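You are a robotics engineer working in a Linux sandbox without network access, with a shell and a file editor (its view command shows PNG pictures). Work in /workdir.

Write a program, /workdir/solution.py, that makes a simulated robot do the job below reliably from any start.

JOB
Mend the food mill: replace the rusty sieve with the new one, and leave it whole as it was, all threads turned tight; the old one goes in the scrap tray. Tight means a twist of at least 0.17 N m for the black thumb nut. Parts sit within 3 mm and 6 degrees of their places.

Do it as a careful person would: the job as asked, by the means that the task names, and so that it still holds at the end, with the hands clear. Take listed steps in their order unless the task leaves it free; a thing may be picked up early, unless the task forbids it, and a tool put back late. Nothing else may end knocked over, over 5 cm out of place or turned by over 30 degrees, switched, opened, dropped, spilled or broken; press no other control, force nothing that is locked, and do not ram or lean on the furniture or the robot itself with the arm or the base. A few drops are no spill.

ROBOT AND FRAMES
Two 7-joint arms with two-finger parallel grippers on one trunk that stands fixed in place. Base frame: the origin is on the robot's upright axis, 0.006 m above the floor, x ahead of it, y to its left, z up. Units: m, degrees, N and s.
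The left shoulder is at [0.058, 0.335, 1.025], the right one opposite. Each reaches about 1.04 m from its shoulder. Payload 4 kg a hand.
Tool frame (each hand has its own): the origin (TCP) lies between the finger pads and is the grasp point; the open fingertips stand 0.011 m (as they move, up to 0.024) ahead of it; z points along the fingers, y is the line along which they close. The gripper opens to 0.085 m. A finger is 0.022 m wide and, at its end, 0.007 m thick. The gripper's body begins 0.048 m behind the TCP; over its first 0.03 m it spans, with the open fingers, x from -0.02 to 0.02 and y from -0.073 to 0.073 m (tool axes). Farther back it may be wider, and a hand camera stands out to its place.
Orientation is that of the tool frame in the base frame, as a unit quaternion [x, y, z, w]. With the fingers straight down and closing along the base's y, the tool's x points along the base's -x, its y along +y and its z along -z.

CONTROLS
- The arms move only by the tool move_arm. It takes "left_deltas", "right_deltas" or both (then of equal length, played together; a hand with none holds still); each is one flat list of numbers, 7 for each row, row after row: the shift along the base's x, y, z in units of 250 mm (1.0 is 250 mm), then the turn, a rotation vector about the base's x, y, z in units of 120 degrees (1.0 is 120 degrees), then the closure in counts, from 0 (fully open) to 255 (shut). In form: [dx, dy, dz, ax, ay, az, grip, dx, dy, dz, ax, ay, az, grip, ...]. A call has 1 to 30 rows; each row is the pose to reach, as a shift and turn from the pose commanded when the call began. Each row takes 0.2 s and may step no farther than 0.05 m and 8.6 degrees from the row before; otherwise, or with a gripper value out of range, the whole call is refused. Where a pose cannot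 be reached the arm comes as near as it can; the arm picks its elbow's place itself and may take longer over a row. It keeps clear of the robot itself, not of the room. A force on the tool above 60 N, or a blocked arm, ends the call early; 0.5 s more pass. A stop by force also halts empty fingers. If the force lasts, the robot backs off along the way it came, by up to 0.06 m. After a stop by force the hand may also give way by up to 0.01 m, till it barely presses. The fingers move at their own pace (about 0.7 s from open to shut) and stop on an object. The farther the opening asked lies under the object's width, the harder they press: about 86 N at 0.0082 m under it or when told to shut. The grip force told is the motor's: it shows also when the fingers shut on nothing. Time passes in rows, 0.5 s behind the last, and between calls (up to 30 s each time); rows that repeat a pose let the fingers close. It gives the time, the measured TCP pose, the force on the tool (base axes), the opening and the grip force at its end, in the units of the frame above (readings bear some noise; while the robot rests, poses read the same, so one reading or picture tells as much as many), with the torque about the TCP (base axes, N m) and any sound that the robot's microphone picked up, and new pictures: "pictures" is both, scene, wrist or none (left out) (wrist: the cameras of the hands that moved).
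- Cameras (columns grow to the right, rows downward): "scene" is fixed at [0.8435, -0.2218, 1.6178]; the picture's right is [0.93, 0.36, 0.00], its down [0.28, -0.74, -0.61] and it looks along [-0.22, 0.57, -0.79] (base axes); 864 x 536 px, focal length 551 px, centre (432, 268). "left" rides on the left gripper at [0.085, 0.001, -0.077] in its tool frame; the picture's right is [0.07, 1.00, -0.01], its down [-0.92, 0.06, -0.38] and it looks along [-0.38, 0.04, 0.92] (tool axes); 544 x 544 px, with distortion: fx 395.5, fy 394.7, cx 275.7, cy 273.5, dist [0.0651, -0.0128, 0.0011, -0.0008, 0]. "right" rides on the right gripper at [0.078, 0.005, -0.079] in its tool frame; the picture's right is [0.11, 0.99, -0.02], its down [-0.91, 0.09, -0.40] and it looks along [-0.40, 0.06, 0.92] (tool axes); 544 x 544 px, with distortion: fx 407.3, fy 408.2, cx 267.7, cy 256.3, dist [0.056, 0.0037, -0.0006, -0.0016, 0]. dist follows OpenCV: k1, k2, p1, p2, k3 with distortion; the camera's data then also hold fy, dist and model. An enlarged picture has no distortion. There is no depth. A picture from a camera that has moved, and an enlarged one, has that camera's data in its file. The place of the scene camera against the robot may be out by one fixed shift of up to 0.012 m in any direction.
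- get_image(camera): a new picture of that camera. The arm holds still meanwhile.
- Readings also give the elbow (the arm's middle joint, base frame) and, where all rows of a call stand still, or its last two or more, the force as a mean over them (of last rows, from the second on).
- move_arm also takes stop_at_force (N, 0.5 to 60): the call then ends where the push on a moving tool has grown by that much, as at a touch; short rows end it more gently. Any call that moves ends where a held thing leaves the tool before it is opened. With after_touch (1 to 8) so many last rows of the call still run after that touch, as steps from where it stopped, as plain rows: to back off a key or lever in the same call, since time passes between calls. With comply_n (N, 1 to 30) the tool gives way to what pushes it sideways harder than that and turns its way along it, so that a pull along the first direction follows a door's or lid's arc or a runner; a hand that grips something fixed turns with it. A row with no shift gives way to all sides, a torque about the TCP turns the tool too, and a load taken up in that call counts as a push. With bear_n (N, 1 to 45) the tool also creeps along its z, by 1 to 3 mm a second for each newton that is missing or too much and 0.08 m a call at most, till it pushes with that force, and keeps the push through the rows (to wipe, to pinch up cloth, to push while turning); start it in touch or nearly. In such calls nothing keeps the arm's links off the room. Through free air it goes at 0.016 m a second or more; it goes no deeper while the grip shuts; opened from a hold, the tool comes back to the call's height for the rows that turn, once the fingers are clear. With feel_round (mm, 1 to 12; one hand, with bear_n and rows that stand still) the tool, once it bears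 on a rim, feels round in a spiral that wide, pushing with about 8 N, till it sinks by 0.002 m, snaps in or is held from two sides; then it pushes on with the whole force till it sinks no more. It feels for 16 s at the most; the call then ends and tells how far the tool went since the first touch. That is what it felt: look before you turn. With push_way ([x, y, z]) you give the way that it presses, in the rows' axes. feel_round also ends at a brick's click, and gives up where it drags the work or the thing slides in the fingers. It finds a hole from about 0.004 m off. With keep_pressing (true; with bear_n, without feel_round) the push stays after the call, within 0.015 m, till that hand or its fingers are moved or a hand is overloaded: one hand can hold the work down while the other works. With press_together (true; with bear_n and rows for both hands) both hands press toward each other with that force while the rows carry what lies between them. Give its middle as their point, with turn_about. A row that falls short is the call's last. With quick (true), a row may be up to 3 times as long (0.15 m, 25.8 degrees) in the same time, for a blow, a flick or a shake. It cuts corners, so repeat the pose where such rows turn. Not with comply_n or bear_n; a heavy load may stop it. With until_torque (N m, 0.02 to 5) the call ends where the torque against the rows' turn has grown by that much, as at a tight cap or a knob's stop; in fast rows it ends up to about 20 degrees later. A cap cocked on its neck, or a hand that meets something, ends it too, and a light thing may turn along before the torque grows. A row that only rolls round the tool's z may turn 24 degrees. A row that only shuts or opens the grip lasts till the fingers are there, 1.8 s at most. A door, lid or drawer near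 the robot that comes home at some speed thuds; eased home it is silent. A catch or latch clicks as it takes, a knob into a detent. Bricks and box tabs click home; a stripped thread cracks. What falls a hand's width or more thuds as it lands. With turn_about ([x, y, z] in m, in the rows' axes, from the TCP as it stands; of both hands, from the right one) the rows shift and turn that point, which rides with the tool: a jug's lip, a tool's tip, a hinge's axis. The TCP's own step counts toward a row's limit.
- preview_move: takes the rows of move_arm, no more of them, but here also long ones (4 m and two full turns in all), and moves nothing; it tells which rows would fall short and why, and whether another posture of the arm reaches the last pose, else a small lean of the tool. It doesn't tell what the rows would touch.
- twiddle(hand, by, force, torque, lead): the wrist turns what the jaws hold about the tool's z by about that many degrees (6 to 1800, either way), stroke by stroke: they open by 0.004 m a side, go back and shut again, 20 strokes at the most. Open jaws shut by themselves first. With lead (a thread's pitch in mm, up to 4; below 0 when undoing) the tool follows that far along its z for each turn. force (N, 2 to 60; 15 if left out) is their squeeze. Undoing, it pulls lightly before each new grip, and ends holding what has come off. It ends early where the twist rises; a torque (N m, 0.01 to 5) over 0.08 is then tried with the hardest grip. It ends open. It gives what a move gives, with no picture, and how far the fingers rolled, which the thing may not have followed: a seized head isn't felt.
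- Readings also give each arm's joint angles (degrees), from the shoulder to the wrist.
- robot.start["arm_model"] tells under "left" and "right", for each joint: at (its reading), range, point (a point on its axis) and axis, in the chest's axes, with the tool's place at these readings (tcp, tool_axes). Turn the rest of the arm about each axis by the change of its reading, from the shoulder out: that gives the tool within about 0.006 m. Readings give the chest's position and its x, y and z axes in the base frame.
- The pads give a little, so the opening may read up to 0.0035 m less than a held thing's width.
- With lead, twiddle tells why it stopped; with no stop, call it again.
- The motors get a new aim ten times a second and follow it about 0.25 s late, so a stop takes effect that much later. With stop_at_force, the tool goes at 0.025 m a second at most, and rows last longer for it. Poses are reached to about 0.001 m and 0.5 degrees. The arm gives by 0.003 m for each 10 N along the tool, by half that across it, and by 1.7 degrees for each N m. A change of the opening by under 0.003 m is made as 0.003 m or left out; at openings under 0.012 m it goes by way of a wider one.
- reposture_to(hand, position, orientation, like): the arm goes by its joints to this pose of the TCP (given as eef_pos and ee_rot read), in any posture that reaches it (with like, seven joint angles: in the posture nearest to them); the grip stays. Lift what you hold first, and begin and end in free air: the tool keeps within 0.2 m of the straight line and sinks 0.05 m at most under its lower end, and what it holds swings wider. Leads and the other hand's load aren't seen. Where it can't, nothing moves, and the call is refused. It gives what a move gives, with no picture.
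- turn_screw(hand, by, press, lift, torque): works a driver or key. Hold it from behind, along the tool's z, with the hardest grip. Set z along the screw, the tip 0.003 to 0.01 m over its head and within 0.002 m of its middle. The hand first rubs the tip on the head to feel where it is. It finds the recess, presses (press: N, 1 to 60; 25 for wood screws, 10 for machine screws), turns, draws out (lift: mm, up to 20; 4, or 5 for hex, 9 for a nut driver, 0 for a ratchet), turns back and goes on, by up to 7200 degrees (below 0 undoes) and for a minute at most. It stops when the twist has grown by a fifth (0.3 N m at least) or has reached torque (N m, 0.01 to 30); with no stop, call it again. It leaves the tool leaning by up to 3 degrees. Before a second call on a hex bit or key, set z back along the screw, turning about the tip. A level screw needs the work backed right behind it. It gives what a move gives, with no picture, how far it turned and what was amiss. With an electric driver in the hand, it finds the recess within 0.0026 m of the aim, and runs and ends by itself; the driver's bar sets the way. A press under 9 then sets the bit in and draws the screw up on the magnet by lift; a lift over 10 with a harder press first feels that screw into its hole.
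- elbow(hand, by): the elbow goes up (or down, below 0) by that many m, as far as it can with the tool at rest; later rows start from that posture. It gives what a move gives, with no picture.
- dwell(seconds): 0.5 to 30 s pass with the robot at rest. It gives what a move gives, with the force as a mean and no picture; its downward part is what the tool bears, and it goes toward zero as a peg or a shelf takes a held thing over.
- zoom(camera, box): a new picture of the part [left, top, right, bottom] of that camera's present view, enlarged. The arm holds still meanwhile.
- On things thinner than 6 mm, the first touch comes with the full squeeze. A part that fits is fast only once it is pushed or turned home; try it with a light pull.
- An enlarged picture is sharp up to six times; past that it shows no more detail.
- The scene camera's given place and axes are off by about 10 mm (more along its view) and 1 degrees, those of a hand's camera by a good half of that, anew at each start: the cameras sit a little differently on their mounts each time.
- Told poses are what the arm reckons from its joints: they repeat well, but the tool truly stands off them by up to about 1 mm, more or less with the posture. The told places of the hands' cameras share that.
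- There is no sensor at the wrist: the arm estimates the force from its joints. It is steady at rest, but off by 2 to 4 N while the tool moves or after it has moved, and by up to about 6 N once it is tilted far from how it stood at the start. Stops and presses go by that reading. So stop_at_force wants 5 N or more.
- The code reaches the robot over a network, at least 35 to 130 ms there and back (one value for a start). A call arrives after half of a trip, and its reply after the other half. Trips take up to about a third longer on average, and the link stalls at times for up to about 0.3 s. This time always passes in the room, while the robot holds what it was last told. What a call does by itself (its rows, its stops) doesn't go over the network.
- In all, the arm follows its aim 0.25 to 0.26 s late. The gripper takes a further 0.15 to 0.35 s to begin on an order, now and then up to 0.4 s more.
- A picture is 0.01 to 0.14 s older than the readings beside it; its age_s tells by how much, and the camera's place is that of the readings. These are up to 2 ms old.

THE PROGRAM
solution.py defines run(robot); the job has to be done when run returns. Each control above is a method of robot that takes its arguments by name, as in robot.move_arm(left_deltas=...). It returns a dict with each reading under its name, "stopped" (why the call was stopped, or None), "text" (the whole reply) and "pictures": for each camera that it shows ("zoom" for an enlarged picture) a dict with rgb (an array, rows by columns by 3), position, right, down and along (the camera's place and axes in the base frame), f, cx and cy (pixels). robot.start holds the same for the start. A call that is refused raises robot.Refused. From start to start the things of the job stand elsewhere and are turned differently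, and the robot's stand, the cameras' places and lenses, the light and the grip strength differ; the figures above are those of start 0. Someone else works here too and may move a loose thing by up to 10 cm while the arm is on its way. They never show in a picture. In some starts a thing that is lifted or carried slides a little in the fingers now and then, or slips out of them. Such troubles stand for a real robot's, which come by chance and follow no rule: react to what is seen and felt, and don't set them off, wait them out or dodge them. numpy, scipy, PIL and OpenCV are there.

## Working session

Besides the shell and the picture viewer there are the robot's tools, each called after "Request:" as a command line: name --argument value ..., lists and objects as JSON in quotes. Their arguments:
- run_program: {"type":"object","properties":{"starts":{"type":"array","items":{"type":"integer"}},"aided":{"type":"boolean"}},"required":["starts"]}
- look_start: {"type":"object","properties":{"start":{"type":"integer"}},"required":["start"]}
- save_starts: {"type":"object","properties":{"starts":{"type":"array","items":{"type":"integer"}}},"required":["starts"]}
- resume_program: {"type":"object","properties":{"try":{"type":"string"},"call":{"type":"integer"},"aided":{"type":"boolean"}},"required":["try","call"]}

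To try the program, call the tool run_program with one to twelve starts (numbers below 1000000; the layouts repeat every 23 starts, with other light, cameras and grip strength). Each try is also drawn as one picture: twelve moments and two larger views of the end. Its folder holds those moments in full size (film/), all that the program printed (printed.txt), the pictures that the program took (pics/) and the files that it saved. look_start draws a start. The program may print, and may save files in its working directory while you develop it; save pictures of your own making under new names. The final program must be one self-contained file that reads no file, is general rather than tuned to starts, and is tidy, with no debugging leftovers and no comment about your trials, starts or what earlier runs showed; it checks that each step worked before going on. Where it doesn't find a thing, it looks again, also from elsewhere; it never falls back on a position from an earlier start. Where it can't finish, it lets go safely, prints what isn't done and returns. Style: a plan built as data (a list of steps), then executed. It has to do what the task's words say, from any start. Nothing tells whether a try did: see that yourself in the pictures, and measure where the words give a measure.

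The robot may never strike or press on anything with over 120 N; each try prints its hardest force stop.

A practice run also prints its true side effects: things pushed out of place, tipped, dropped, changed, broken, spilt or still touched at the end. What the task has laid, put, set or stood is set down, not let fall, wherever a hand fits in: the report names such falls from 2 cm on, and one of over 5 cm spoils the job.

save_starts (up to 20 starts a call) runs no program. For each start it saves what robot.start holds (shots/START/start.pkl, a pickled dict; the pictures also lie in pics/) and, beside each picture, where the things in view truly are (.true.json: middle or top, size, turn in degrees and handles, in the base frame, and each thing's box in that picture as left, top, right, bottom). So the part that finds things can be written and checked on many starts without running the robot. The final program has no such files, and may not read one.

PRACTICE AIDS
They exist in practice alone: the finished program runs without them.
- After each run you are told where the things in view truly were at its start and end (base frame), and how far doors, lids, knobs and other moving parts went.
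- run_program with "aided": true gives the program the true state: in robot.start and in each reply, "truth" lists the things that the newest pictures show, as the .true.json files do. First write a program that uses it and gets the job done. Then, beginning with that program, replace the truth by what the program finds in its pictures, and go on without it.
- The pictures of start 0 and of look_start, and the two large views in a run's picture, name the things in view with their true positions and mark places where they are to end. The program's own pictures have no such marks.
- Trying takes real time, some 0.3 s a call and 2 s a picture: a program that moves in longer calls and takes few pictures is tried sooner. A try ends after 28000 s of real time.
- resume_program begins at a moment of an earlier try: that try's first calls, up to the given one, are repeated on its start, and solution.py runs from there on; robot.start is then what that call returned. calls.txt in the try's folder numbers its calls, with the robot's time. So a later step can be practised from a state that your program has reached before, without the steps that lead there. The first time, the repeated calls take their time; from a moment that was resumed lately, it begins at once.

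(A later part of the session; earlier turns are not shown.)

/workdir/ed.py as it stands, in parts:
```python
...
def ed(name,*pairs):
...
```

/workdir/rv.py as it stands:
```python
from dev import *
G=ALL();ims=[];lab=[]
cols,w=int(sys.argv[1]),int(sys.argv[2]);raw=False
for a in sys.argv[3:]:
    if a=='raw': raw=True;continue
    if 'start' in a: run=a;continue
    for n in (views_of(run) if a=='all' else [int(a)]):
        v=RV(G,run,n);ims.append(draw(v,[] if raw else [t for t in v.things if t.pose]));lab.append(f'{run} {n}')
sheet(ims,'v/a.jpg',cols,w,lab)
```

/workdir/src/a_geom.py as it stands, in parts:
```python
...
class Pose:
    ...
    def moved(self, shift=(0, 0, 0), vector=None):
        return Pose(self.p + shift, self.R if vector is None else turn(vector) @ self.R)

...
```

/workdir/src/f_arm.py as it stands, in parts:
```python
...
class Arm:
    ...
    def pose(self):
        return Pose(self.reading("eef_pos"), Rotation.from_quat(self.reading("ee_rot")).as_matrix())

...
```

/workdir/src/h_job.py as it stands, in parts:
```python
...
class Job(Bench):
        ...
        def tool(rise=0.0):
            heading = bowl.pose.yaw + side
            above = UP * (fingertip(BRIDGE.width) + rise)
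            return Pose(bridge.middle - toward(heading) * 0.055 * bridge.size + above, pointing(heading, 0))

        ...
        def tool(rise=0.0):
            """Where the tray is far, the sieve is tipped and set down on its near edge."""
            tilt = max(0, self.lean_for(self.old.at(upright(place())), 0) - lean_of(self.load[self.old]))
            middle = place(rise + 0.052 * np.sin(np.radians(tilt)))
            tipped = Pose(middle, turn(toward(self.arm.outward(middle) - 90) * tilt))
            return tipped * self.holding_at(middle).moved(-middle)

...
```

```bash
cd /workdir && python3 rv.py 2 700 raw 045_start128 221 245 261 270; grep -n "STEP 10" -A22 runs/035_start128/log.txt | cut -c1-170
```

```text
274:193 430 STEP 10 put back the crank, bridge and paddle real 751
275-194 432     grip 1 l p(513.8 542.8 859.0) e(-0.4 -0.2 -0.2) r0.2 F[1, 1, -1] Tz-0.02 w34.0 g0 j[-28, 28, -4, 115, 7, 15, -6]
276-195 436     move 10 l p(538.0 907.3 880.8) e(0.2 -0.7 0.2) r0.3 F[0, 2, -1] Tz-0.07 w34.4 g0 j[-51, 55, -2, 53, 3, 52, -2]
277-196 436   view
278-196 436   seen crank (540.7 912.3 703.9) yaw 69.9 tilt 0.3 size 0.948 share 0.87 err(0.0 -0.3 1.0) true yaw 70.0 tilt 0
279-196 436   seen bridge (541.1 912.5 703.4) yaw 69.8 tilt 0.4 size 0.948 share 0.75 err(0.4 0.2 2.0) true yaw 70.0 tilt 0
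280-197 438     move 3 l p(537.9 907.5 844.8) e(0.2 -0.4 0.2) r0.3 F[0, 2, 0] Tz-0.04 w34.4 g0 j[-51, 57, -2, 55, 3, 48, -2]
281-198 440     feel 9 l p(538.2 907.4 820.6) e(0.5 -0.5 0.0) r0.3 F[0, 2, 0] Tz-0.05 w34.4 g0 j[-51, 59, -2, 56, 3, 45, -2]
282-199 441     grip 1 l p(538.0 907.6 820.7) e(0.3 -0.3 0.1) r0.3 F[0, 3, 0] Tz-0.05 w22.8 g96 j[-51, 59, -2, 56, 3, 45, -2]
283-199 441   held crank (-3.9 -0.3 26.5) [ 0.342  0.001 -0.94 ]
284-199 441   held bridge (-9.8 -0.1 43.5) [ 0.341  0.002 -0.94 ]
285-200 447     move 20 l p(555.6 567.5 917.1) e(0.5 -0.8 -0.3) r0.3 F[1, 3, -4] Tz-0.12 w22.8 g96 j[-31, 28, -8, 100, 8, 33, -6]
286-201 447   view
287-201 447   seen crank (560.1 571.2 800.1) yaw 45.0 tilt 0.6 size 0.948 share 0.89 err(0.7 0.2 0.1) true yaw 45.0 tilt 0
288-201 447   seen bridge (560.6 571.1 799.2) yaw 44.8 tilt 0.6 size 0.948 share 0.80 err(-0.1 0.3 0.8) true yaw 45.0 tilt 0
289-201 447   held crank (-3.8 -0.3 26.8) [ 0.343  0.01  -0.939]
290-201 447   held bridge (-9.8 -0.3 44.2) [ 0.342  0.009 -0.94 ]
291-201 447   seen bowl (542.5 553.1 725.1) yaw 44.6 tilt 0.0 size 0.948 share 0.95
292-202 450     move 7 l p(536.9 549.8 870.4) e(-0.3 -0.9 -0.6) r0.2 F[0, 2, -2] Tz-0.15 w22.8 g96 j[-30, 30, -7, 108, 8, 23, -8]
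293-203 452     feel 10 l p(537.3 550.4 842.8) e(0.1 -0.3 -0.2) r0.2 F[0, 2, -1] Tz-0.24 w22.8 g96 j[-29, 33, -5, 109, 9, 18, -9]
294-204 453     grip 1 l p(537.2 550.5 842.8) e(0.0 -0.2 -0.2) r0.2 F[0, 2, 0] Tz-0.23 w34.4 g0 j[-29, 33, -5, 109, 9, 18, -9]
295-205 455     move 4 l p(537.1 550.1 873.3) e(-0.1 -0.6 0.3) r0.2 F[0, 2, -2] Tz-0.07 w34.4 g0 j[-30, 29, -7, 108, 8, 23, -8]
296-205 455 STEP 11 hold the mill by its handle again real 774
```

View /workdir/v/a.jpg

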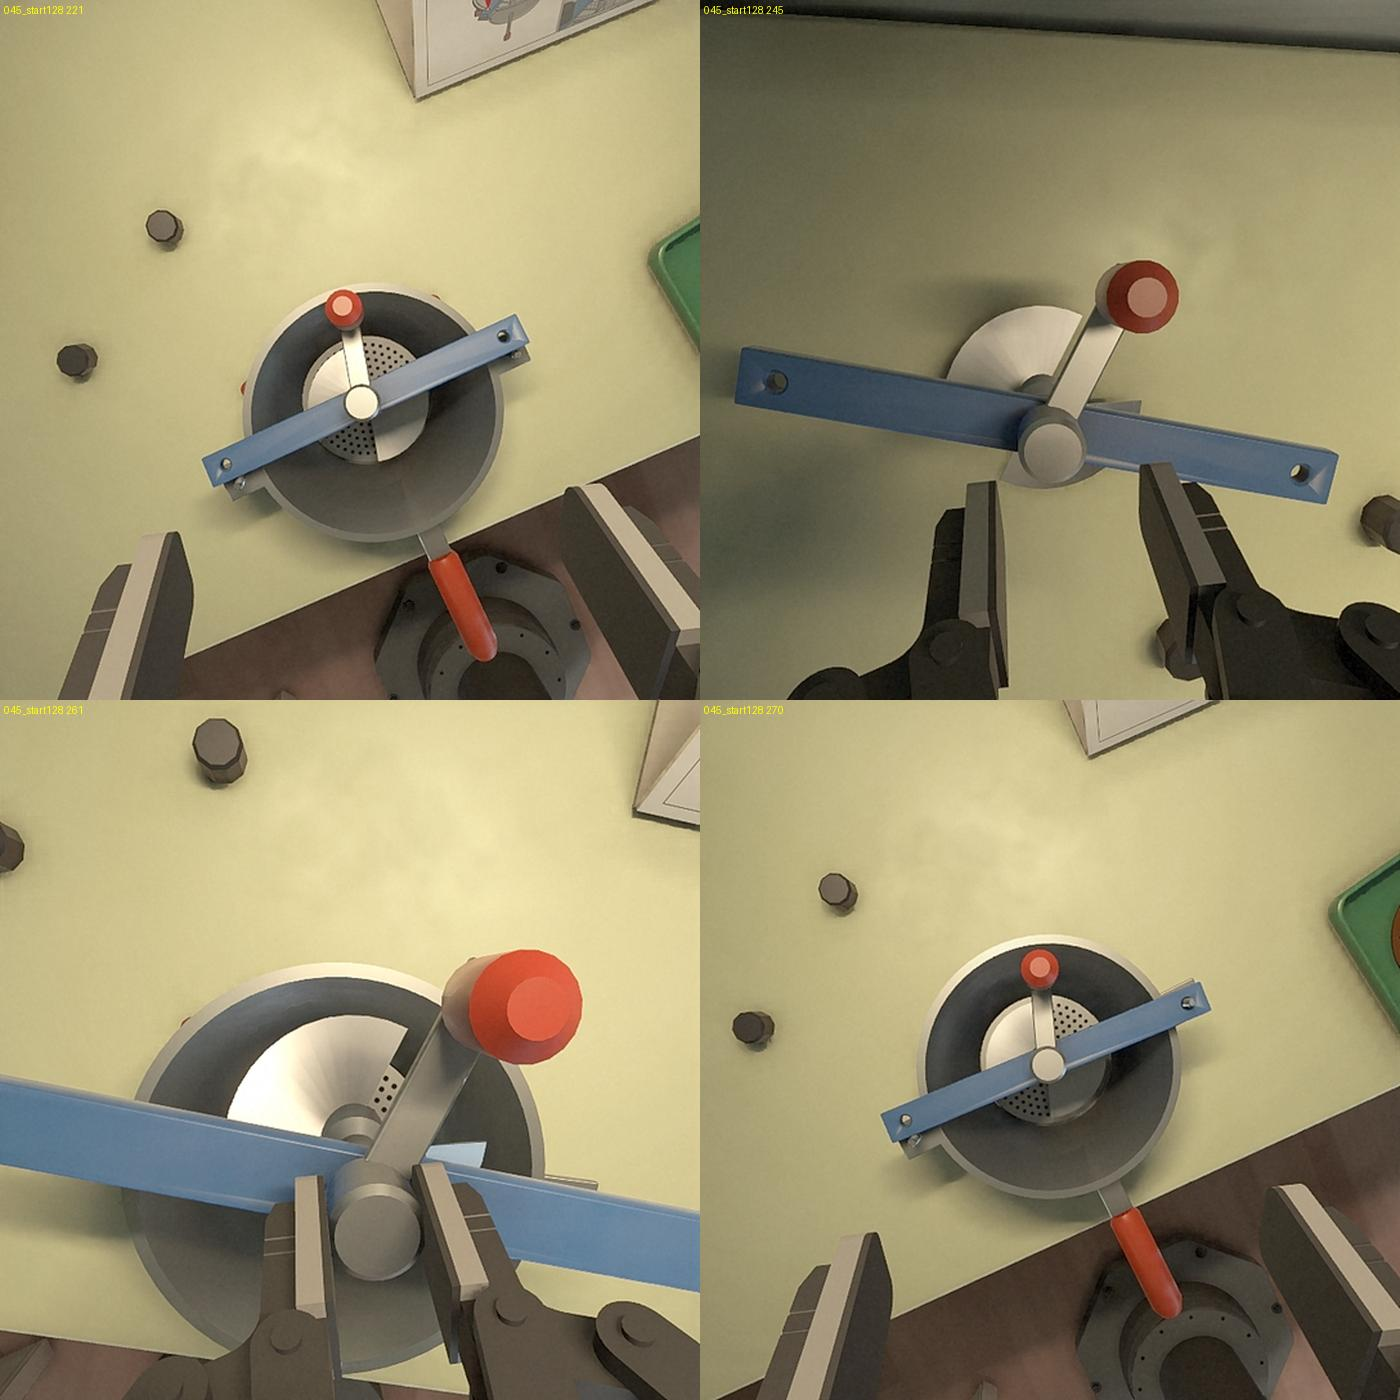

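```bash
cd /workdir && for d in runs/035*; do n=$(grep -A14 "STEP 10" $d/log.txt | grep "seen bowl" | head -1 | cut -d' ' -f1); [ -n "$n" ] && echo -n "${d#runs/} $n "; done > /tmp/l; cat /tmp/l; python3 rv.py 4 420 raw $(cat /tmp/l); cat src/d_find.py
```

```text
def steps_within(span, step):
    count = int(np.ceil(span / step))
    return np.linspace(-span, span, 2 * count + 1)


def regrouped(things, pivot, shift=(0, 0, 0), vector=(0, 0, 0), growth=0.0):
    """The things turned and enlarged about the pivot as one, then shifted."""
    R = turn(vector)
    return [thing.at(Pose(pivot + shift + R @ (thing.pose.p - pivot) * (1 + growth),
                          R @ thing.pose.R), thing.size * (1 + growth)) for thing in things]


def outline(things, eye, behind=()):
    """Points and tangents of the edges that show from the eye."""
    edges = [thing.edges(eye, [*things, *behind]) for thing in things]
    return (np.vstack([thing.outward(points) for thing, (points, _) in zip(things, edges)]),
            np.vstack([tangents @ thing.pose.R.T for thing, (_, tangents) in zip(things, edges)]))


def centre_of(thing):
    return thing.outward(thing.shapes[0].points.mean(0))


def colour_match(view, things, shifts=np.zeros((1, 3))):
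    """How well the marks of the things show their colours, for each shift."""
    matches = [view.sample(view.colours[colour], view.project(thing.outward(points) + shifts[:, None]),
                           0.3).mean(1)
               for thing in things for colour, points in thing.kind.marks.items()]
    return np.prod(np.array(matches) + 0.02, axis=0) ** (1 / len(matches)) if matches else 1.0


def search(view, things, radius, twist=0.0, growth=0.0, behind=(), axis=UP, count=1):
    """Try a group of things on a grid of shifts across the axis, turns about it and sizes.

    Returns the likeliest groups, each narrowed down on ever finer grids.
    """
    pivot, eye = centre_of(things[0]), view.camera.p
    extent = np.linalg.norm(outline(things, eye)[0] - pivot, axis=1).max()
    pixel = np.linalg.norm(pivot - eye) / view.f
    step = max(1.5 * pixel, min(radius / 5, extent / 5, 0.009) / (1 if twist else 2.5))
    across = np.linalg.svd([axis])[2][1:]
    grid = np.array(list(itertools.product(steps_within(radius, step), repeat=2)))
    shifts = grid[np.hypot(*grid.T) <= radius + step / 2] @ across
    angles, factors = steps_within(twist, np.degrees(step / extent)), steps_within(growth, step / extent)
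    maps = view.edge_maps(int(np.ceil(0.6 * step / pixel)))
    scores = np.zeros((len(angles), len(factors), len(shifts)))
    for rows, angle in zip(scores, angles):
        group = regrouped(things, pivot, vector=axis * angle)
        points, tangents = outline(group, eye, behind if radius < 0.03 else ())
        if len(points):
            few = np.linspace(0, len(points) - 1, 40 + 30 * len(things)).astype(int)
            layers = np.round(bearing(view.normals(points[few], tangents[few]).T) / 15) % 12
            for row, factor in zip(rows, factors):
                places = points[few] + (points[few] - pivot) * factor + shifts[:, None]
                row[:] = view.sample(maps, view.project(places), 0.2, layers.astype(int)).mean(1)
            rows *= 0.1 + colour_match(view, group, shifts)
    found = []
    for _ in range(count):
        a, f, s = np.unravel_index(scores.argmax(), scores.shape)
        group = regrouped(things, pivot, shifts[s], axis * angles[a], factors[f])
        if step > 2.5 * pixel:
            slack = 2 * step / extent
            group, = search(view, group, 2 * step, min(twist, np.degrees(slack)),
                            min(growth, 1.5 * slack), behind, axis)
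        found.append(group)
        scores[..., np.linalg.norm(shifts - shifts[s], axis=1) < extent / 2] = 0
    return found


def freedom(shift=0.0, rise=0.0, tilt=0.0, twist=0.0, growth=0.0):
    return np.array([shift, shift, rise, tilt, tilt, twist, growth])


def refine(views, things, together, each=None, behind=(), calibrate=False, spans=(4, 2, 2)):
    """Fit things that may move as one group and, within it, each by itself.

    Returns them at their new poses, each with the share of its edges that was confirmed.
    """
    spreads = np.array([together, *(each or [freedom()] * len(things))])
    free, pivot = spreads > 0, centre_of(things[0])

    def build(x):
        values = np.zeros(spreads.shape)
        values[free] = x[:free.sum()]
        whole, *own = values
        parts = [regrouped([thing], centre_of(thing), v[:3], v[3:6], v[6])[0]
                 for thing, v in zip(things, own)]
        return regrouped(parts, pivot, whole[:3], whole[3:6], whole[6])

    camera = [0.005] * 3 + [0.5] * 3 if calibrate else []
    x, counts, shares = fit(views, build, [*spreads[free], *camera], spans, behind, calibrate)
    for view in views if calibrate else ():
        view.error = view.error * Pose().moved(x[-6:-3], x[-3:])
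    fitted = build(x)
    for thing, count, share in zip(fitted, counts, shares):
        thing.visible, thing.share = count, share
    return fitted


def credit(things):
    return np.average([thing.share for thing in things],
                      weights=[thing.visible + 1e-6 for thing in things])


def locate(view, things, radius, twist=0.0, growth=0.0, behind=(), each=None, loose=False):
    """The group of things as it stands within radius of where it is expected, or None.

    Only if it is loose may it also be tilted or at another height.
    """
    together = freedom(0.003, 0.008 * loose, 6 * loose, 3 * (twist > 0), 0.02 * (growth > 0))
    near = radius < 0.05
    groups = search(view, things, radius, twist, growth, behind, count=1 if near else 3)
    pivot = centre_of(groups[0][0])
    if growth:
        groups += [regrouped(groups[0], pivot, growth=by) for by in (-0.06, -0.03, 0.03, 0.06)]
    beside = [regrouped(groups[0], pivot, by) for by in (*ring(0.005, 0, 6), *ring(0.01, 0, 12))]
    best, least = None, min(things[0].kind.sure, 0.5 if near else 1.0)
    for starts in ([things] * near + groups, beside * (radius > 0.01)):
        for group in starts:
            if colour_match(view, group) > (0.2 if near else 0.42):
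                group = refine([view], group, together, each, behind)
                if credit(group) > least:
                    best, least = group, credit(group) + 0.02
        if best:
            break
    return best


def locate_held(view, things, tool):
    """The group of things in the fingers, where it may have slid or turned between the pads."""
    def guesses():
        yield things
        yield from search(view, things, 0.012, 25, axis=tool.R[:, 1])
        for angle, x, z in itertools.product((0, 14, -14), (0, 0.006, -0.006), (0.006, -0.006, 0)):
            yield regrouped(things, tool(UP * 0.016), tool.R @ (x, 0, z), tool.R[:, 1] * angle)

    twist = 2 * (things[0].kind.period > 0)
    play = [freedom(0.0002, 0.0005, 0.3, 3) * (thing.kind is BRIDGE) for thing in things]
    best = refine([view], things, freedom(0.0007, 0.0002, 0.5, twist), play, spans=(6, 3, 2))
    for count, guess in enumerate(guesses()):
        if credit(best) > (0.62 if count else 0.7):
            break
        slid = refine([view], guess, freedom(0.002, 0.003, 3, 2 * twist), play, spans=(16, 8, 4, 2))
        if credit(slid) > max(0.52, credit(best) + 0.05):
            best = slid
    return best


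def locate_works(view, crank, bridges, radius, behind):
    """Crank and bridge as they lie after a fall, or None: the crank may have spun and tipped.

    `bridges` gives the ways in which the bridge may lie.
    """
    groups = []
    for bridge in bridges:
        (bar,), = search(view, [bridge], radius, 90)
        for roll, spin in itertools.product(range(-32, 33, 8), range(0, 360, 10)):
            rolled, = regrouped([bar], centre_of(bar), vector=bar.pose.R[:, 1] * roll)
            spun = crank.at(rolled.pose * Pose(R=turn(UP * spin)))
            if colour_match(view, [spun]) > 0.7 and colour_match(view, [rolled]) > 0.3:
                groups.append(refine([view], [spun, rolled], freedom(0.003, 0.008, 6, 3),
                                     [freedom(), freedom(0.001, 0.001, 4, 5)], behind, spans=(8, 4, 2, 2)))
    return max((group for group in groups if credit(group) > 0.6), key=credit, default=None)


def locate_tray(view, tray, radius):
    """The green square within radius of where the tray is expected, or None."""
    green = cv2.morphologyEx((view.colours["green"] > 0.5).astype(np.uint8), cv2.MORPH_OPEN, disc(1))
    squares = []
    for patch in cv2.findContours(green & ~view.covered, cv2.RETR_EXTERNAL, cv2.CHAIN_APPROX_SIMPLE)[0]:
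        rim = view.on_level(patch[:, 0], tray.pose.p[2] + TRAY_RIM)[:, :2].astype(np.float32)
        middle, sides, yaw = cv2.minAreaRect(rim)
        if max(0.11, 0.88 * max(sides)) < min(sides) < 0.19 and apart(middle, tray.pose.p) < radius:
            seen = tray.at(upright(at_height(middle, tray.pose.p[2]), yaw), min(sides) / TRAY_WIDTH)
            if cv2.contourArea(cv2.convexHull(rim)) > 0.8 * np.prod(sides):
                squares += refine([view], [seen], freedom(0.002, twist=2, growth=0.02))
    return max(([seen] for seen in squares if seen.share > 0.6), key=credit, default=None)


def has_stayed(before, after, points):
    """Whether what shows at these points has kept its place rather than gone with the camera."""
    samples = np.array([view.sample(view.detail, camera.project(points), np.nan)
                        for view, camera in ((before, before), (after, after), (after, before))])
    _, stayed, followed = np.corrcoef(samples[:, ~np.isnan(samples).any(0)])[0]
    return stayed > followed


def calibrate(views, pixels, group, keys):
    """Find how the hand's camera truly sits, and where the group of things then stands.

    `pixels` tells for each view where it shows the points `keys` of the group's first thing.
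    """
    pivot = centre_of(group[0])
    spreads = np.r_[freedom(0.03, 0.03, 0, 5, 0.1), [0.006] * 3, [0.6] * 3]

    def state(x):
        x = x * spreads
        return regrouped(group, pivot, x[:3], x[3:6], x[6]), Pose().moved(x[7:10], x[10:])

    def misfit(x):
        things, error = state(x)
        return np.r_[x, np.ravel([view.project(things[0].outward(keys), view.told * error)
                                  for view in views]) - np.ravel(pixels)]

    things, error = state(least_squares(misfit, np.zeros(len(spreads))).x)
    for view in views:
        view.error = error
    return things

Traceback (most recent call last):
  File "/workdir/rv.py", line 9, in <module>
    sheet(ims,'v/a.jpg',cols,w,lab)
    ~~~~~^^^^^^^^^^^^^^^^^^^^^^^^^^
  File "/workdir/sheet.py", line 5, in sheet
    h=max(int(im.height*w/im.width) for im in ims)
ValueError: max() iterable argument is empty
```

View /workdir/v/a.jpg

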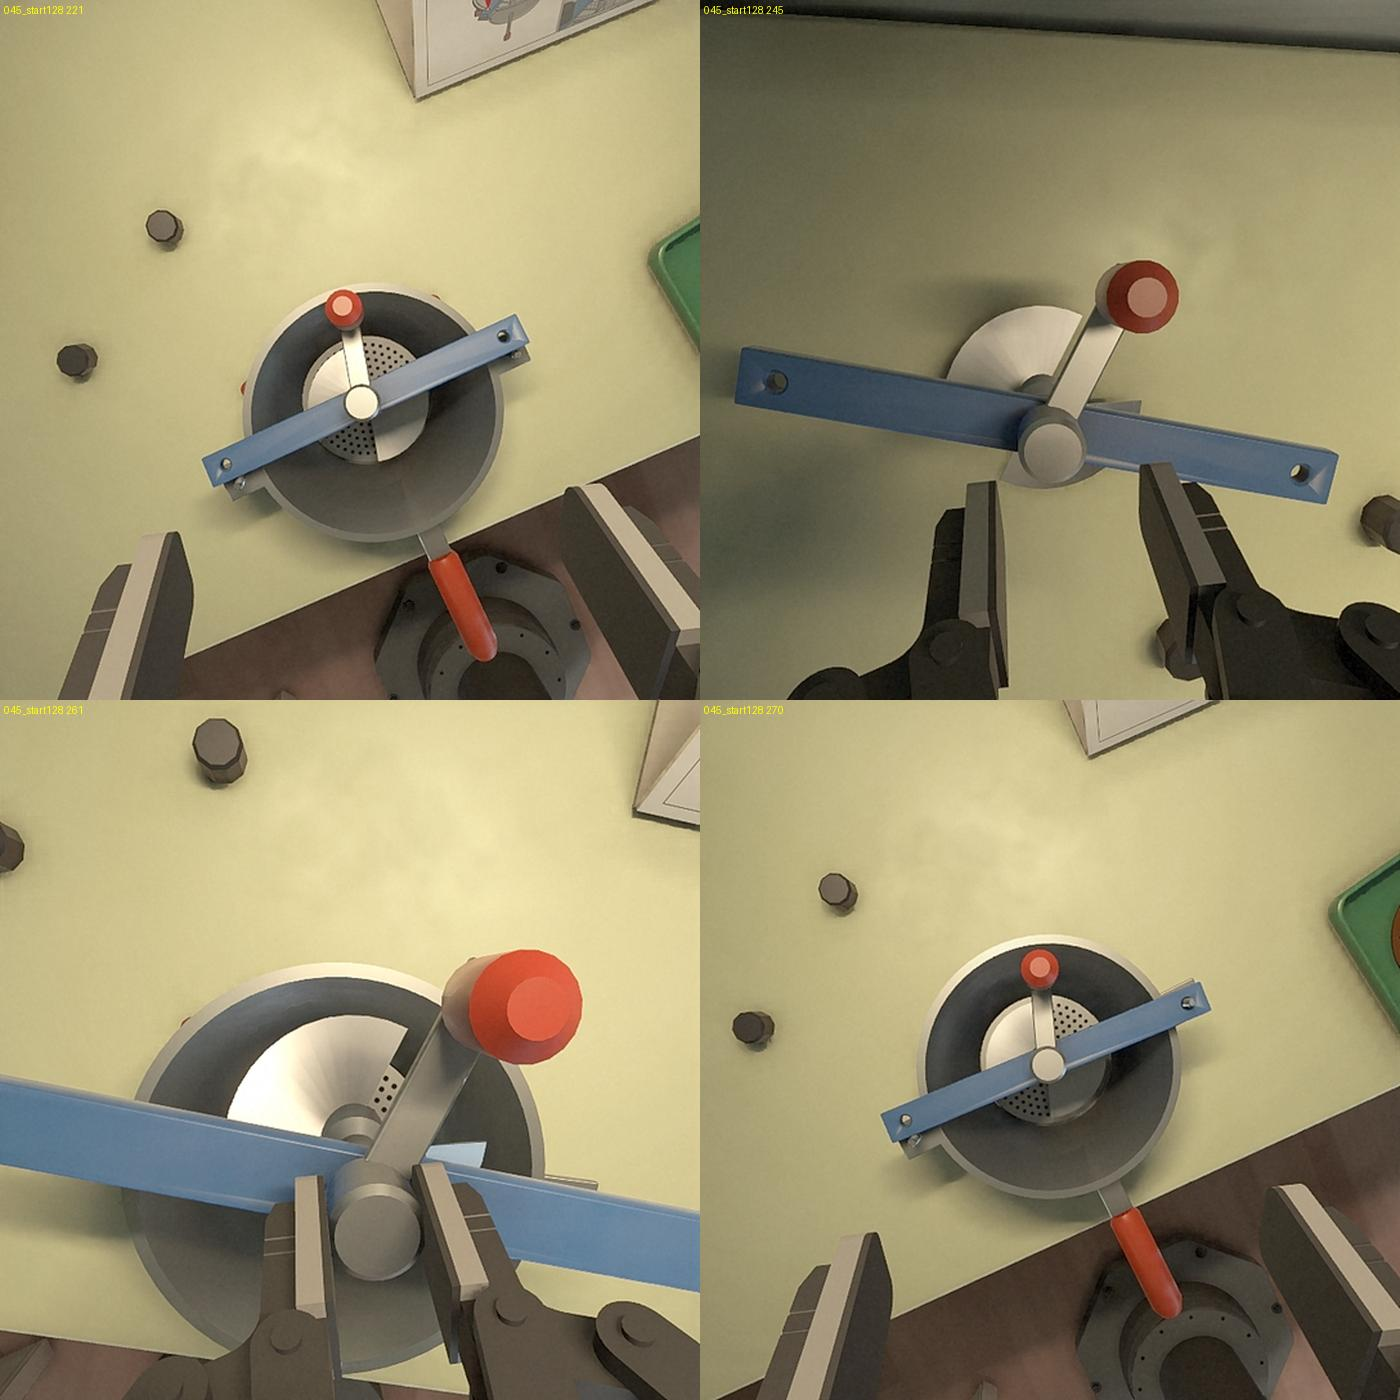

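```bash
cd /workdir && for d in runs/035*; do n=$(grep -A20 "STEP 10" $d/log.txt | grep "seen bowl" | head -1 | cut -d' ' -f1); [ -n "$n" ] && echo -n "${d#runs/} $n "; done > /tmp/l; cat /tmp/l; python3 rv.py 4 340 raw $(cat /tmp/l)
```

```text
035_start117 186 035_start119 197 035_start122 217 035_start123 201 035_start124 223 035_start126 197 035_start128 201 035_start129 221 035_start134 212 035_start135 233 035_start136 258 
```

View /workdir/v/a.jpg

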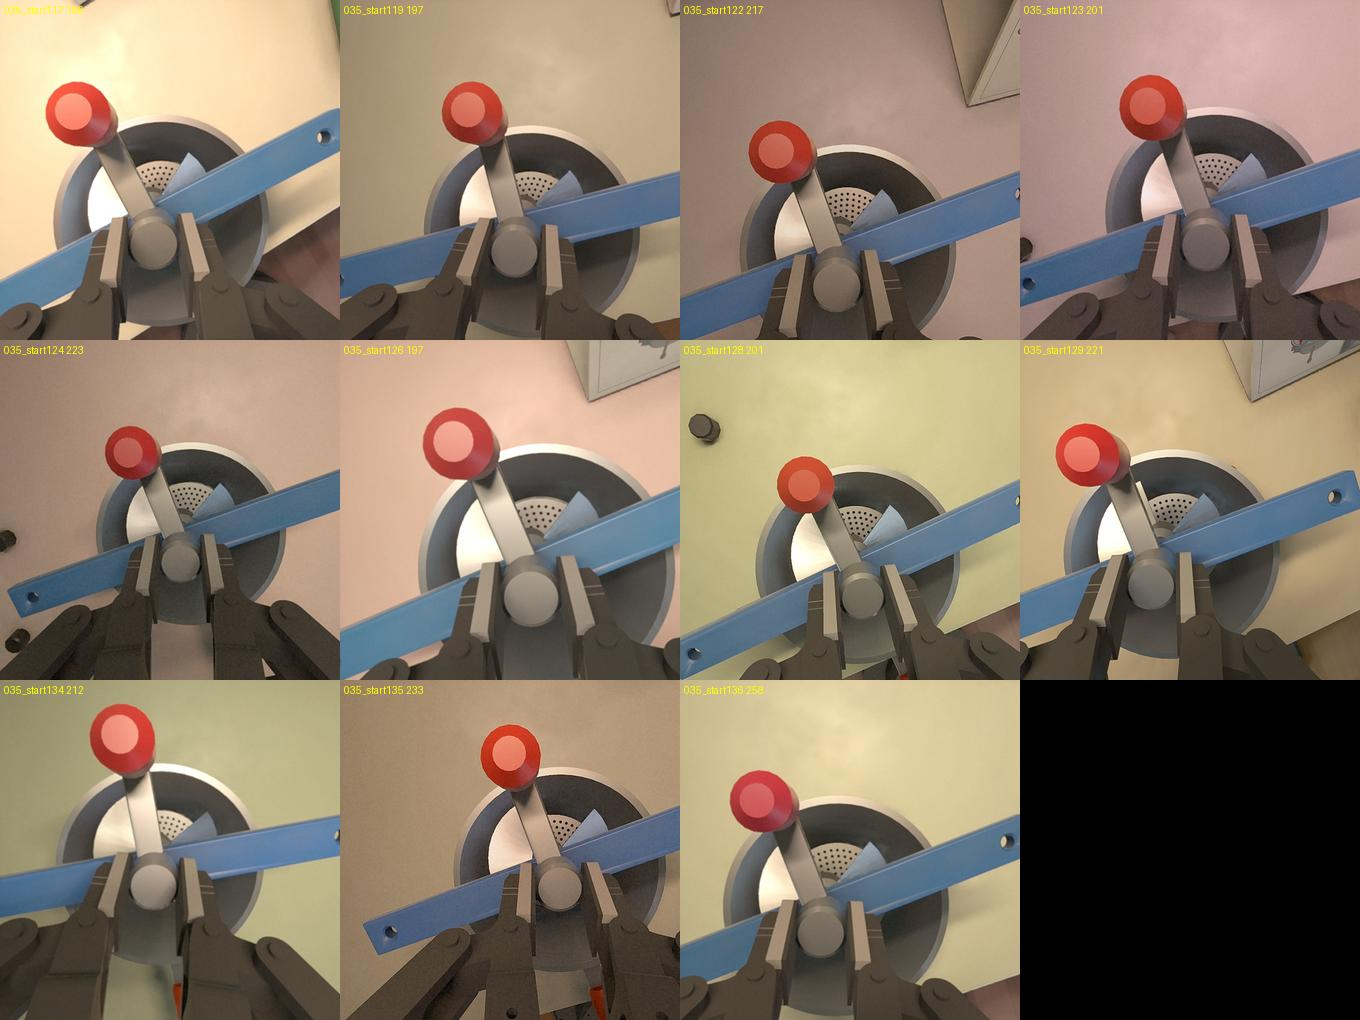

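```bash
cd /workdir && python3 - <<'E'
from ed import ed
ed('h_','tool(0.075).moved(self.bowl.pose.R[:, 0] * 0.025)','tool(0.075).moved(self.bowl.pose.R[:, 0] * -0.035)')
E
cat dev.py; cat dbg.py; cat exp3.py; cat src/c_view.py
```

```text
import glob,pickle,sys,json
import numpy as np,cv2
from sheet import sheet
def load(*names):
    g={}
    for n in names: exec(compile(open(glob.glob(f'/workdir/src/{n}*.py')[0]).read(),n,'exec'),g)
    return g
def P(f): return pickle.load(open(f,'rb'))
def draw(view,bodies,behind=(),k=2,col=(0,255,0),crop=None):
    im=cv2.resize(view.rgb,None,fx=k,fy=k,interpolation=cv2.INTER_CUBIC)
    im=(255*(im/255.)**0.7).astype(np.uint8);allp=[]
    for b in bodies:
        pts,_=b.edges(view.camera.p,[*bodies,*behind,*view.hand])
        for u in view.project(b.outward(pts)):
            u=np.clip((u+0.5)*k-0.5,-5000,5000);allp.append(u)
            cv2.circle(im,(int(round(u[0])),int(round(u[1]))),1,col,-1)
    if crop is not None and allp:
        a=np.array(allp);c=(a.min(0)+a.max(0))/2;h=int((a.max(0)-a.min(0)).max()/2+crop);h=min(h,min(im.shape[:2])//2)
        c=np.clip(c,h,np.array(im.shape[1::-1])-h).astype(int);im=im[c[1]-h:c[1]+h,c[0]-h:c[0]+h]
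    return np.ascontiguousarray(im)
def T(tr,name): return [t for t in tr if t['name']==name]
def HV(g,f,err=None):
    pic=P(f);return g['View'](pic,err or g['Pose'](),[g['fingers'](g['Pose'](*pic['tool'][:2]),pic['tool'][2])])
def mm(v): return (np.array(v)*1000).round(1).tolist()
def ALL(): return load(*[f.split('/')[-1][:2] for f in sorted(glob.glob('/workdir/src/*.py'))])
def RV(g,run,n,err=None):
    d=P(glob.glob(f'/workdir/runs/{run}/v{n:03d}.pkl')[0]);Pose=g['Pose'];R=d['told'][1]
    pic=dict(rgb=cv2.imdecode(d['png'],1),f=d['f'],cx=d['centre'][0]+.5,cy=d['centre'][1]+.5,position=d['told'][0],right=R[:,0],down=R[:,1],along=R[:,2])
    v=g['View'](pic,err or Pose(*d['error']),[g['fingers'](Pose(*d['tool'][:2]),d['tool'][2])]);v.tool=Pose(*d['tool'][:2]);v.opening=d['tool'][2];v.truth=d['truth'];v.bare=d['bare']
    K={'helping hand':'HELPING_HAND','bowl':'BOWL','crank':'CRANK','bridge':'BRIDGE','stud':'STUD','thumb nut':'NUT','rusty sieve':'RUSTY_SIEVE','new sieve':'SIEVE','scrap tray':'TRAY'}
    v.things=[g['Thing'](n,g[K[n]],p and Pose(*p),s) for n,p,s,_,_ in d['things']];v.load=[t for t,x in zip(v.things,d['things']) if x[3]]
    return v
def views_of(run): return [int(f[-7:-4]) for f in sorted(glob.glob(f'/workdir/runs/{run}/v???.pkl'))]


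# ======== dev wrapper
import pickle,sys,os,glob,time,traceback
def _mm(v): return '('+' '.join('%.1f'%x for x in np.array(v)*1000)+')'
class _Spy:
    def __init__(s,r): s.r=r;s.n=0;s.start=r.start;s.Refused=r.Refused;s.clock=r.start.get('clock');s.job=None;s.last=None;s.truth=r.start.get('truth')
    def __getattr__(s,name):
        f=getattr(s.r,name)
        def g(**k):
            try: r=f(**k)
            except s.Refused as e: _log('REFUSED',name,e);raise
            s.n+=1;s.last=name;s.clock=r.get('clock',s.clock)
            if name in('zoom','get_image'): s.truth=r.get('truth')
            extra=[l for l in r['text'].split('\n') if l and not l.startswith(('left','right','chest','clock','zoom','pictures','truth'))]
            if extra and name not in('zoom','get_image'): _log('    !!',name,' | '.join(extra)[:260])
            return r
        return g
_S=None;_L=None
def _log(*a):
    global _L
    _L=_L or open('log.txt','w');print('%d %.0f'%(_S.n,_S.clock or 0),*a,file=_L,flush=True)
def _state(a):
    return a.side[0]+' p%s e%s r%.1f F%s Tz%.2f w%.1f g%.0f j%s'%(_mm(a.pose.p),_mm(a.pose.p-a.aim.p),np.linalg.norm(turn_between(a.pose.R,a.aim.R)),a.reading('ft_force').round(0).astype(int).tolist(),a.reading('torque')[2],a.opening*1000,a.reading('grip_force'),a.reading('joint angles').round().astype(int).tolist())
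def _wrap(cls,name,fn):
    f=getattr(cls,name)
    def g(s,*a,**k):
        r=f(s,*a,**k);fn(s,r,a,k);return r
    setattr(cls,name,g)
_wrap(Arm,'send',lambda s,r,a,k:a[0] and _log('   ',sys._getframe(2).f_code.co_name,len(a[0]),_state(s)))
_wrap(Arm,'raise_elbow',lambda s,r,a,k:_S.last=='elbow' and _log('    elbow 0',_state(s)))
_wrap(Arm,'reposture',lambda s,r,a,k:_log('    repo',_mm(s.pose.p-a[0].p),_state(s)))
def _things(j): return [(t.name,t.pose and (t.pose.p,t.pose.R),t.size,t in j.load,t in j.mill) for t in j.things]
def _save(s,v,a,k):
    v.n=_S.n;_log('  view')
    pickle.dump(dict(png=cv2.imencode('.png',v.rgb)[1],f=v.f,centre=v.centre,told=(v.told.p,v.told.R),error=(v.error.p,v.error.R),tool=(s.pose.p,s.pose.R,s.opening),things=_things(_S.job),truth=_S.truth,bare=_S.job.table and np.packbits(_S.job.table.bare)),open('v%03d.pkl'%_S.n,'wb'))
_wrap(Arm,'view',_save)
_N={'bridge':('blue mill bridge',(0,0,0.085)),'thumb nut':('black thumb nut',(0,0,0.01)),'rusty sieve':('rusty sieve',(0,0,0.012)),'new sieve':('new sieve',(0,0,0.012)),'crank':('mill crank',(0.03,0,0.1128))}
def _note(s,r,a,k):
    for t in a[1]:
        if t.pose and t.share:
            e=''
            if _S.truth and t.name in _N:
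                c=[(t.outward(_N[t.name][1])-x['centre'],x) for x in _S.truth if x['name']==_N[t.name][0]]
                if c: d,x=min(c,key=lambda c:np.linalg.norm(c[0]));e=' err%s true yaw %s tilt %s'%(_mm(d),x['yaw'],x.get('tilt'))
            _log('  seen',t.name,_mm(t.pose.p),'yaw %.1f tilt %.1f size %.3f share %.2f'%(t.pose.yaw,t.pose.tilt,t.size,t.share)+e)
_wrap(Bench,'note',_note)
_wrap(Bench,'sight',lambda s,r,a,k:r or _log('  NOT SIGHTED',a[1].name))
for _n in('look','hold'): _wrap(Bench,_n,lambda s,r,a,k:[_log('  held',t.name,_mm(p(UP*t.kind.grip*t.size)),p.axis.round(3)) for t,p in s.load.items()])
_wrap(Job,'inspect_nut',lambda s,r,a,k:_log('  nut height %.2f'%(r*1000),_mm(a[0].pose.p),'off stud',_mm(a[0].pose.p-s.seat_on(a[1])),[(x['centre'],x['yaw']) for x in _S.truth or [] if 'nut' in x['name']]))
_loc=locate
def locate(v,th,*a,**k):
    r=_loc(v,th,*a,**k)
    if th[0].name=='stud': _log('  stud',r and (_mm(r[0].pose.p-th[0].pose.p),round(float(r[0].share),2)))
    return r
_wrap(Job,'twist_let_go',lambda s,r,a,k:_log('  twist %.2f'%r,'z %.1f'%(1000*(a[0].pose.p[2]-s.seat_on(s.studs[0])[2]))))
_wrap(Job,'measure_mill',lambda s,r,a,k:_log('  cam',_mm(s.arm.camera_error.p),turn_between(np.eye(3),s.arm.camera_error.R).round(2)))
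_wrap(Job,'comes_off',lambda s,r,a,k:_log('  off',r))
_ti=Trouble.__init__
def _tinit(s,*a): _ti(s,*a);_log('TROUBLE',*a)
Trouble.__init__=_tinit
def _dump(j,i):
    def P(p): return p and (p.p,p.R)
    pickle.dump(dict(step=i,n=_S.n,start=_S.start,side=j.arm.side,aim=P(j.arm.aim),told=P(j.arm.told),asked=j.arm.asked,err=P(j.arm.camera_error),helper=(P(j.helper.aim),P(j.helper.told),j.helper.asked,j.helper.reply,P(j.rest)),reply=j.arm.reply,things=_things(j),
      load=[(j.things.index(t),P(p)) for t,p in j.load.items()],table=(j.table.cells,j.table.bare,j.table.height),rest={k:v for k,v in vars(j).items() if isinstance(v,(float,int,bool,np.ndarray))}),open('state%d.pkl'%i,'wb'))
def _restore(j,d):
    j.arm=a=[a for a in j.arms if a.side==d['side']][0];a.aim=Pose(*d['aim']);a.told=Pose(*d.get('told',d['aim']));a.asked=d['asked'];a.camera_error=Pose(*d['err']);a.reply=d['reply']
    j.helper=h=[b for b in j.arms if b is not a][0];x=d['helper'];h.aim=Pose(*x[0]);h.told=Pose(*x[1]);h.asked=x[2];h.reply=x[3];j.rest=Pose(*x[4])
    for t,x in zip(j.things,d['things']): t.pose=x[1] and Pose(*x[1]);t.size=x[2]
    j.mill=[t for t,x in zip(j.things,d['things']) if x[4]];j.load={j.things[i]:Pose(*p) for i,p in d['load']}
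    j.table=Table(np.zeros(3));j.table.cells,j.table.bare,j.table.height=d['table'];vars(j).update(d['rest']);_S.n=d['n']
_run=run
def run(robot):
    global _S
    _S=_Spy(robot);d=None
    if RESUME: d=pickle.load(open('/workdir/runs/'+RESUME,'rb'));_S.start=d['start']
    def init(s,r,a,k):
        _S.job=s
        if d:_restore(s,d)
    _wrap(Job,'__init__',init)
    def mk(i,title,f):
        def g(j,*a):
            if j.table and not os.path.exists('state%d.pkl'%i): _dump(j,i)
            _log('STEP',i,title,'real %.0f'%(time.time()-t0));return f(j,*a)
        return g
    t0=time.time()
    PLAN[:]=[(t,mk(i,t,f),*a) for i,(t,f,*a) in enumerate(PLAN)][d['step'] if d else 0:LAST]
    try: _run(_S)
    except Exception: _log(traceback.format_exc());print(traceback.format_exc()[-500:])
    _log('END real %.0f'%(time.time()-t0))
# drop experiment: lets go of the load at given distances from the bowl, as the queue file says
_q=open('/workdir/queue.txt').read().split('\n');open('/workdir/queue.txt','w').write('\n'.join(_q[1:]))
_w=_q[0].split();RESUME=_w[0];LAST=int(_w[1]);_F=[(x[0],float(x[1:])) for x in _w[2:]]
_send=Arm.send
def _drop_send(s,poses,**k):
    j=_S.job
    if _F and j.load and len(poses)>8 and j.held.name[0]==_F[0][0]:
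        d=np.array([apart((p*j.load[j.held])(UP*j.held.kind.grip),j.bowl.pose.p) for p in [s.aim]+poses])-_F[0][1]
        i=np.nonzero(d[1:]*d[:-1]<0)[0]
        if len(i):
            i=i[0];f=_F.pop(0);_send(s,poses[:i]+[between(([s.aim]+poses)[i],poses[i],d[i]/(d[i]-d[i+1]))],**k)
            s.asked=s.opening+0.02;_send(s,[s.aim]);s.view()
            _log('DROPPED',f,[(x['name'],x['centre'],x['tilt']) for x in _S.truth if x.get('tilt',0)>2]);print('drop',f)
            s.reply['stopped']='left the tool';return False
    return _send(s,poses,**k)
Arm.send=_drop_send
# ---------------------------------------------------------------------------------- pictures

def disc(radius):
    return cv2.getStructuringElement(cv2.MORPH_ELLIPSE, (2 * radius + 1,) * 2)


def told_camera(picture):
    axes = np.array([picture["right"], picture["down"], picture["along"]], float).T
    return Pose(picture["position"], Rotation.from_matrix(axes).as_matrix())


class View:
    """An undistorted picture; `error` is the camera's true pose relative to its told one."""

    def __init__(self, picture, error=Pose(), hand=()):
        self.rgb, self.f = picture["rgb"], picture["f"]
        self.centre = np.array([picture["cx"], picture["cy"]]) - 0.5
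        self.told, self.error, self.hand = told_camera(picture), error, list(hand)

    @property
    def camera(self):
        return self.told * self.error

    def tones(self):
        """Colours on a scale that gives dark and bright edges a like strength."""
        return np.log(cv2.GaussianBlur(self.rgb.astype(np.float32), (0, 0), 0.8) + 60)

    def detail(self):
        """The brightness without its soft shading."""
        return (self.tones - cv2.GaussianBlur(self.tones, (0, 0), 3)).mean(2)

    def slopes(self):
        return [cv2.Scharr(self.tones, -1, dx, 1 - dx, scale=1 / 32) for dx in (1, 0)]

    def grain(self):
        return max(0.002, float(np.median(np.linalg.norm(np.dstack(self.slopes), axis=2))))

    @functools.lru_cache(maxsize=6)
    def edge_maps(self, blur):
        """For each of twelve directions, how well an edge across it shows near each pixel."""
        gx, gy = self.slopes
        xx, xy, yy = (gx * gx).sum(2), (gx * gy).sum(2), (gy * gy).sum(2)
        strength = np.sqrt(np.hypot(xx - yy, 2 * xy))
        direction = np.arctan2(2 * xy, xx - yy) / 2
        crest = (strength / (cv2.dilate(strength, np.ones((3, 3))) + 1e-6)) ** 2
        worth = crest * strength ** 2 / (strength ** 2 + (6 * self.grain) ** 2)
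        maps = [worth * np.cos(direction - np.float32(k * np.pi / 12)) ** 16 for k in range(12)]
        return np.array([cv2.GaussianBlur(cv2.dilate(m, disc(blur)), (0, 0), 0.4 + blur / 2)
                         for m in maps])

    def colours(self):
        """For each colour that marks a thing, how well each pixel shows it."""
        red, green, blue = np.log(np.exp(self.tones) - 50).transpose(2, 0, 1)
        greener = np.minimum(green - red - np.median(green - red), green - blue + 0.1)
        ramps = {"red": (red - green, 0.55, 0.85), "blue": (blue - red, -0.1, 0.25),
                 "green": (greener, 0.14, 0.3),
                 "rust": (np.minimum(2 * (red - green), red - blue), 0.6, 1.0),
                 "dotted": (self.edge_maps(2).max(0) * (red - blue < 0.6), 0.3, 0.7)}
        maps = {name: np.clip((value - low) / (high - low), 0, 1)
                for name, (value, low, high) in ramps.items()}
        return {**maps, "any": np.ones_like(red), "bare": (1 - maps["dotted"]) * (1 - maps["green"])}

    def mask(self, bodies):
        """The pixels that these bodies cover."""
        mask = np.zeros(self.rgb.shape[:2], np.uint8)
        for body in bodies:
            for shape in body.shapes:
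                pixels = np.clip(self.project(body.outward(shape.corners)), -2e4, 2e4)
                cv2.fillConvexPoly(mask, cv2.convexHull(pixels.astype(np.int32)), 1)
        return mask > 0

    def covered(self):
        return self.mask(self.hand)

    def cover(self, bodies):
        """Leave out from now on what these bodies hide."""
        self.covered = self.covered | self.mask(bodies)

    def sample(self, maps, pixels, unseen, *layer):
        """The values of a map at these pixels, and `unseen` where the picture does not tell."""
        u, v = (np.clip(pixels[..., k] + 0.5, 0, self.rgb.shape[1 - k] - 1).astype(int)
                for k in (0, 1))
        return np.where(self.within(pixels) & ~self.covered[v, u], maps[(*layer, v, u)], unseen)

    def project(self, points, camera=None):
        camera = camera or self.camera
        local = (points - camera.p) @ camera.R
        return self.centre + self.f * local[..., :2] / np.maximum(local[..., 2:], 1e-3)

    def ray(self, pixels):
        flat = (np.asarray(pixels, float) - self.centre) / self.f
        return unit(np.concatenate([flat, np.ones_like(flat[..., :1])], -1) @ self.camera.R.T)

    def on_level(self, pixels, z):
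        ray, eye = self.ray(pixels), self.camera.p
        return eye + ray * (z - eye[2]) / np.minimum(ray[..., 2:], -1e-3)

    def within(self, pixels, margin=2):
        u, v, (rows, columns) = pixels[..., 0], pixels[..., 1], self.rgb.shape[:2]
        return (u >= margin) & (v >= margin) & (u < columns - 1 - margin) & (v < rows - 1 - margin)

    def normals(self, points, tangents, camera=None):
        along = unit(self.project(points + 0.0002 * tangents, camera) - self.project(points, camera))
        return np.stack([along[..., 1], -along[..., 0]], axis=-1)

    def crossings(self, pixels, normals, span):
        """Offsets and worths of the edges met along each normal, within span pixels."""
        steps = np.arange(-span - 0.5, span + 0.75, 0.5)
        grid = (pixels[:, None] + steps[:, None] * normals[:, None]).astype(np.float32)
        gx, gy = (cv2.remap(g, grid, None, cv2.INTER_CUBIC) for g in self.slopes)
        light = np.exp(cv2.remap(self.tones, grid, None, cv2.INTER_CUBIC))
        nx, ny = normals[:, None, :1], normals[:, None, 1:]
        across = np.linalg.norm(gx * nx + gy * ny, axis=2)[:, 1:-1]
        aslant = np.linalg.norm(gx * ny - gy * nx, axis=2)[:, 1:-1]
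        linear = np.linalg.norm((gx * nx + gy * ny) * light, axis=2)
        before, here, after = linear[:, :-2], linear[:, 1:-1], linear[:, 2:]
        peak = ((here > before) & (here >= after) & (across > 2.5 * self.grain)
                & (aslant < 0.3 * across + self.grain))
        bend = np.minimum(before - 2 * here + after, -1e-9)
        offsets = steps[1:-1] + np.clip(0.25 * (before - after) / bend, -0.25, 0.25)
        return offsets, peak * across / (across + 10 * self.grain)


def fit(views, build, spreads, spans=(6, 3, 2), behind=(), calibrate=False):
    """Move the bodies that build(x) gives till their edges lie on those of the pictures.

    x starts at zero and is expected to stay within about `spreads`. With calibrate, its last
    six values correct the camera's pose. Returns x and, for each body, how many of its edge
    points should show and the share of them that the pictures confirm.
    """
    spreads = np.array(spreads, float)

    def state(x):
        change = Pose().moved(x[-6:-3], x[-3:]) if calibrate else Pose()
        return build(x), [view.camera * change for view in views]

    def match(x, span):
        bodies, cameras = state(x)
        matches = []
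        for (i, view), (j, body) in itertools.product(enumerate(views), enumerate(bodies)):
            local, tangents = body.edges(cameras[i].p, [*bodies, *behind, *view.hand])
            pixels = view.project(body.outward(local), cameras[i])
            keep = view.within(pixels, 3)
            if keep.any():
                local, pixels, tangents = local[keep], pixels[keep], tangents[keep]
                normals = view.normals(body.outward(local), tangents @ body.pose.R.T, cameras[i])
                matches.append((i, j, local, pixels, normals, *view.crossings(pixels, normals, span)))
        return matches

    def travel(x, matches):
        bodies, cameras = state(x)
        return np.concatenate([
            ((views[i].project(bodies[j].outward(local), cameras[i]) - pixels) * normals).sum(1)
            for i, j, local, pixels, normals, _, _ in matches])

    x = np.zeros(len(spreads))
    for span in spans:
        matches = match(x, span)
        if not matches:
            break
        offsets, worths = (np.vstack([m[k] for m in matches]) for k in (5, 6))
        rates = np.array([travel(x + 0.01 * step, matches) for step in np.diag(spreads)]).T / 0.01
        rows, change = np.arange(len(offsets)), np.zeros(len(x))
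        for width in span * np.array([0.7, 0.6, 0.5, 0.4, 0.35, 0.3]):
            weights = worths * np.exp(-0.5 * ((offsets - (rates @ change)[:, None]) / width) ** 2)
            best = weights.argmax(1)
            weighted = rates.T * weights[rows, best] * 0.15 / width ** 2
            change = np.linalg.solve(weighted @ rates + np.eye(len(x)),
                                     weighted @ offsets[rows, best] - x / spreads)
        x = x + change * spreads
    confirmed, visible = np.zeros((2, len(build(x))))
    for _, j, _, _, _, offsets, worths in match(x, 2):
        confirmed[j] += ((worths > 0) & (np.abs(offsets) < 1.1)).any(1).sum()
        visible[j] += len(offsets)
    return x, visible, confirmed / np.maximum(visible, 12)
```

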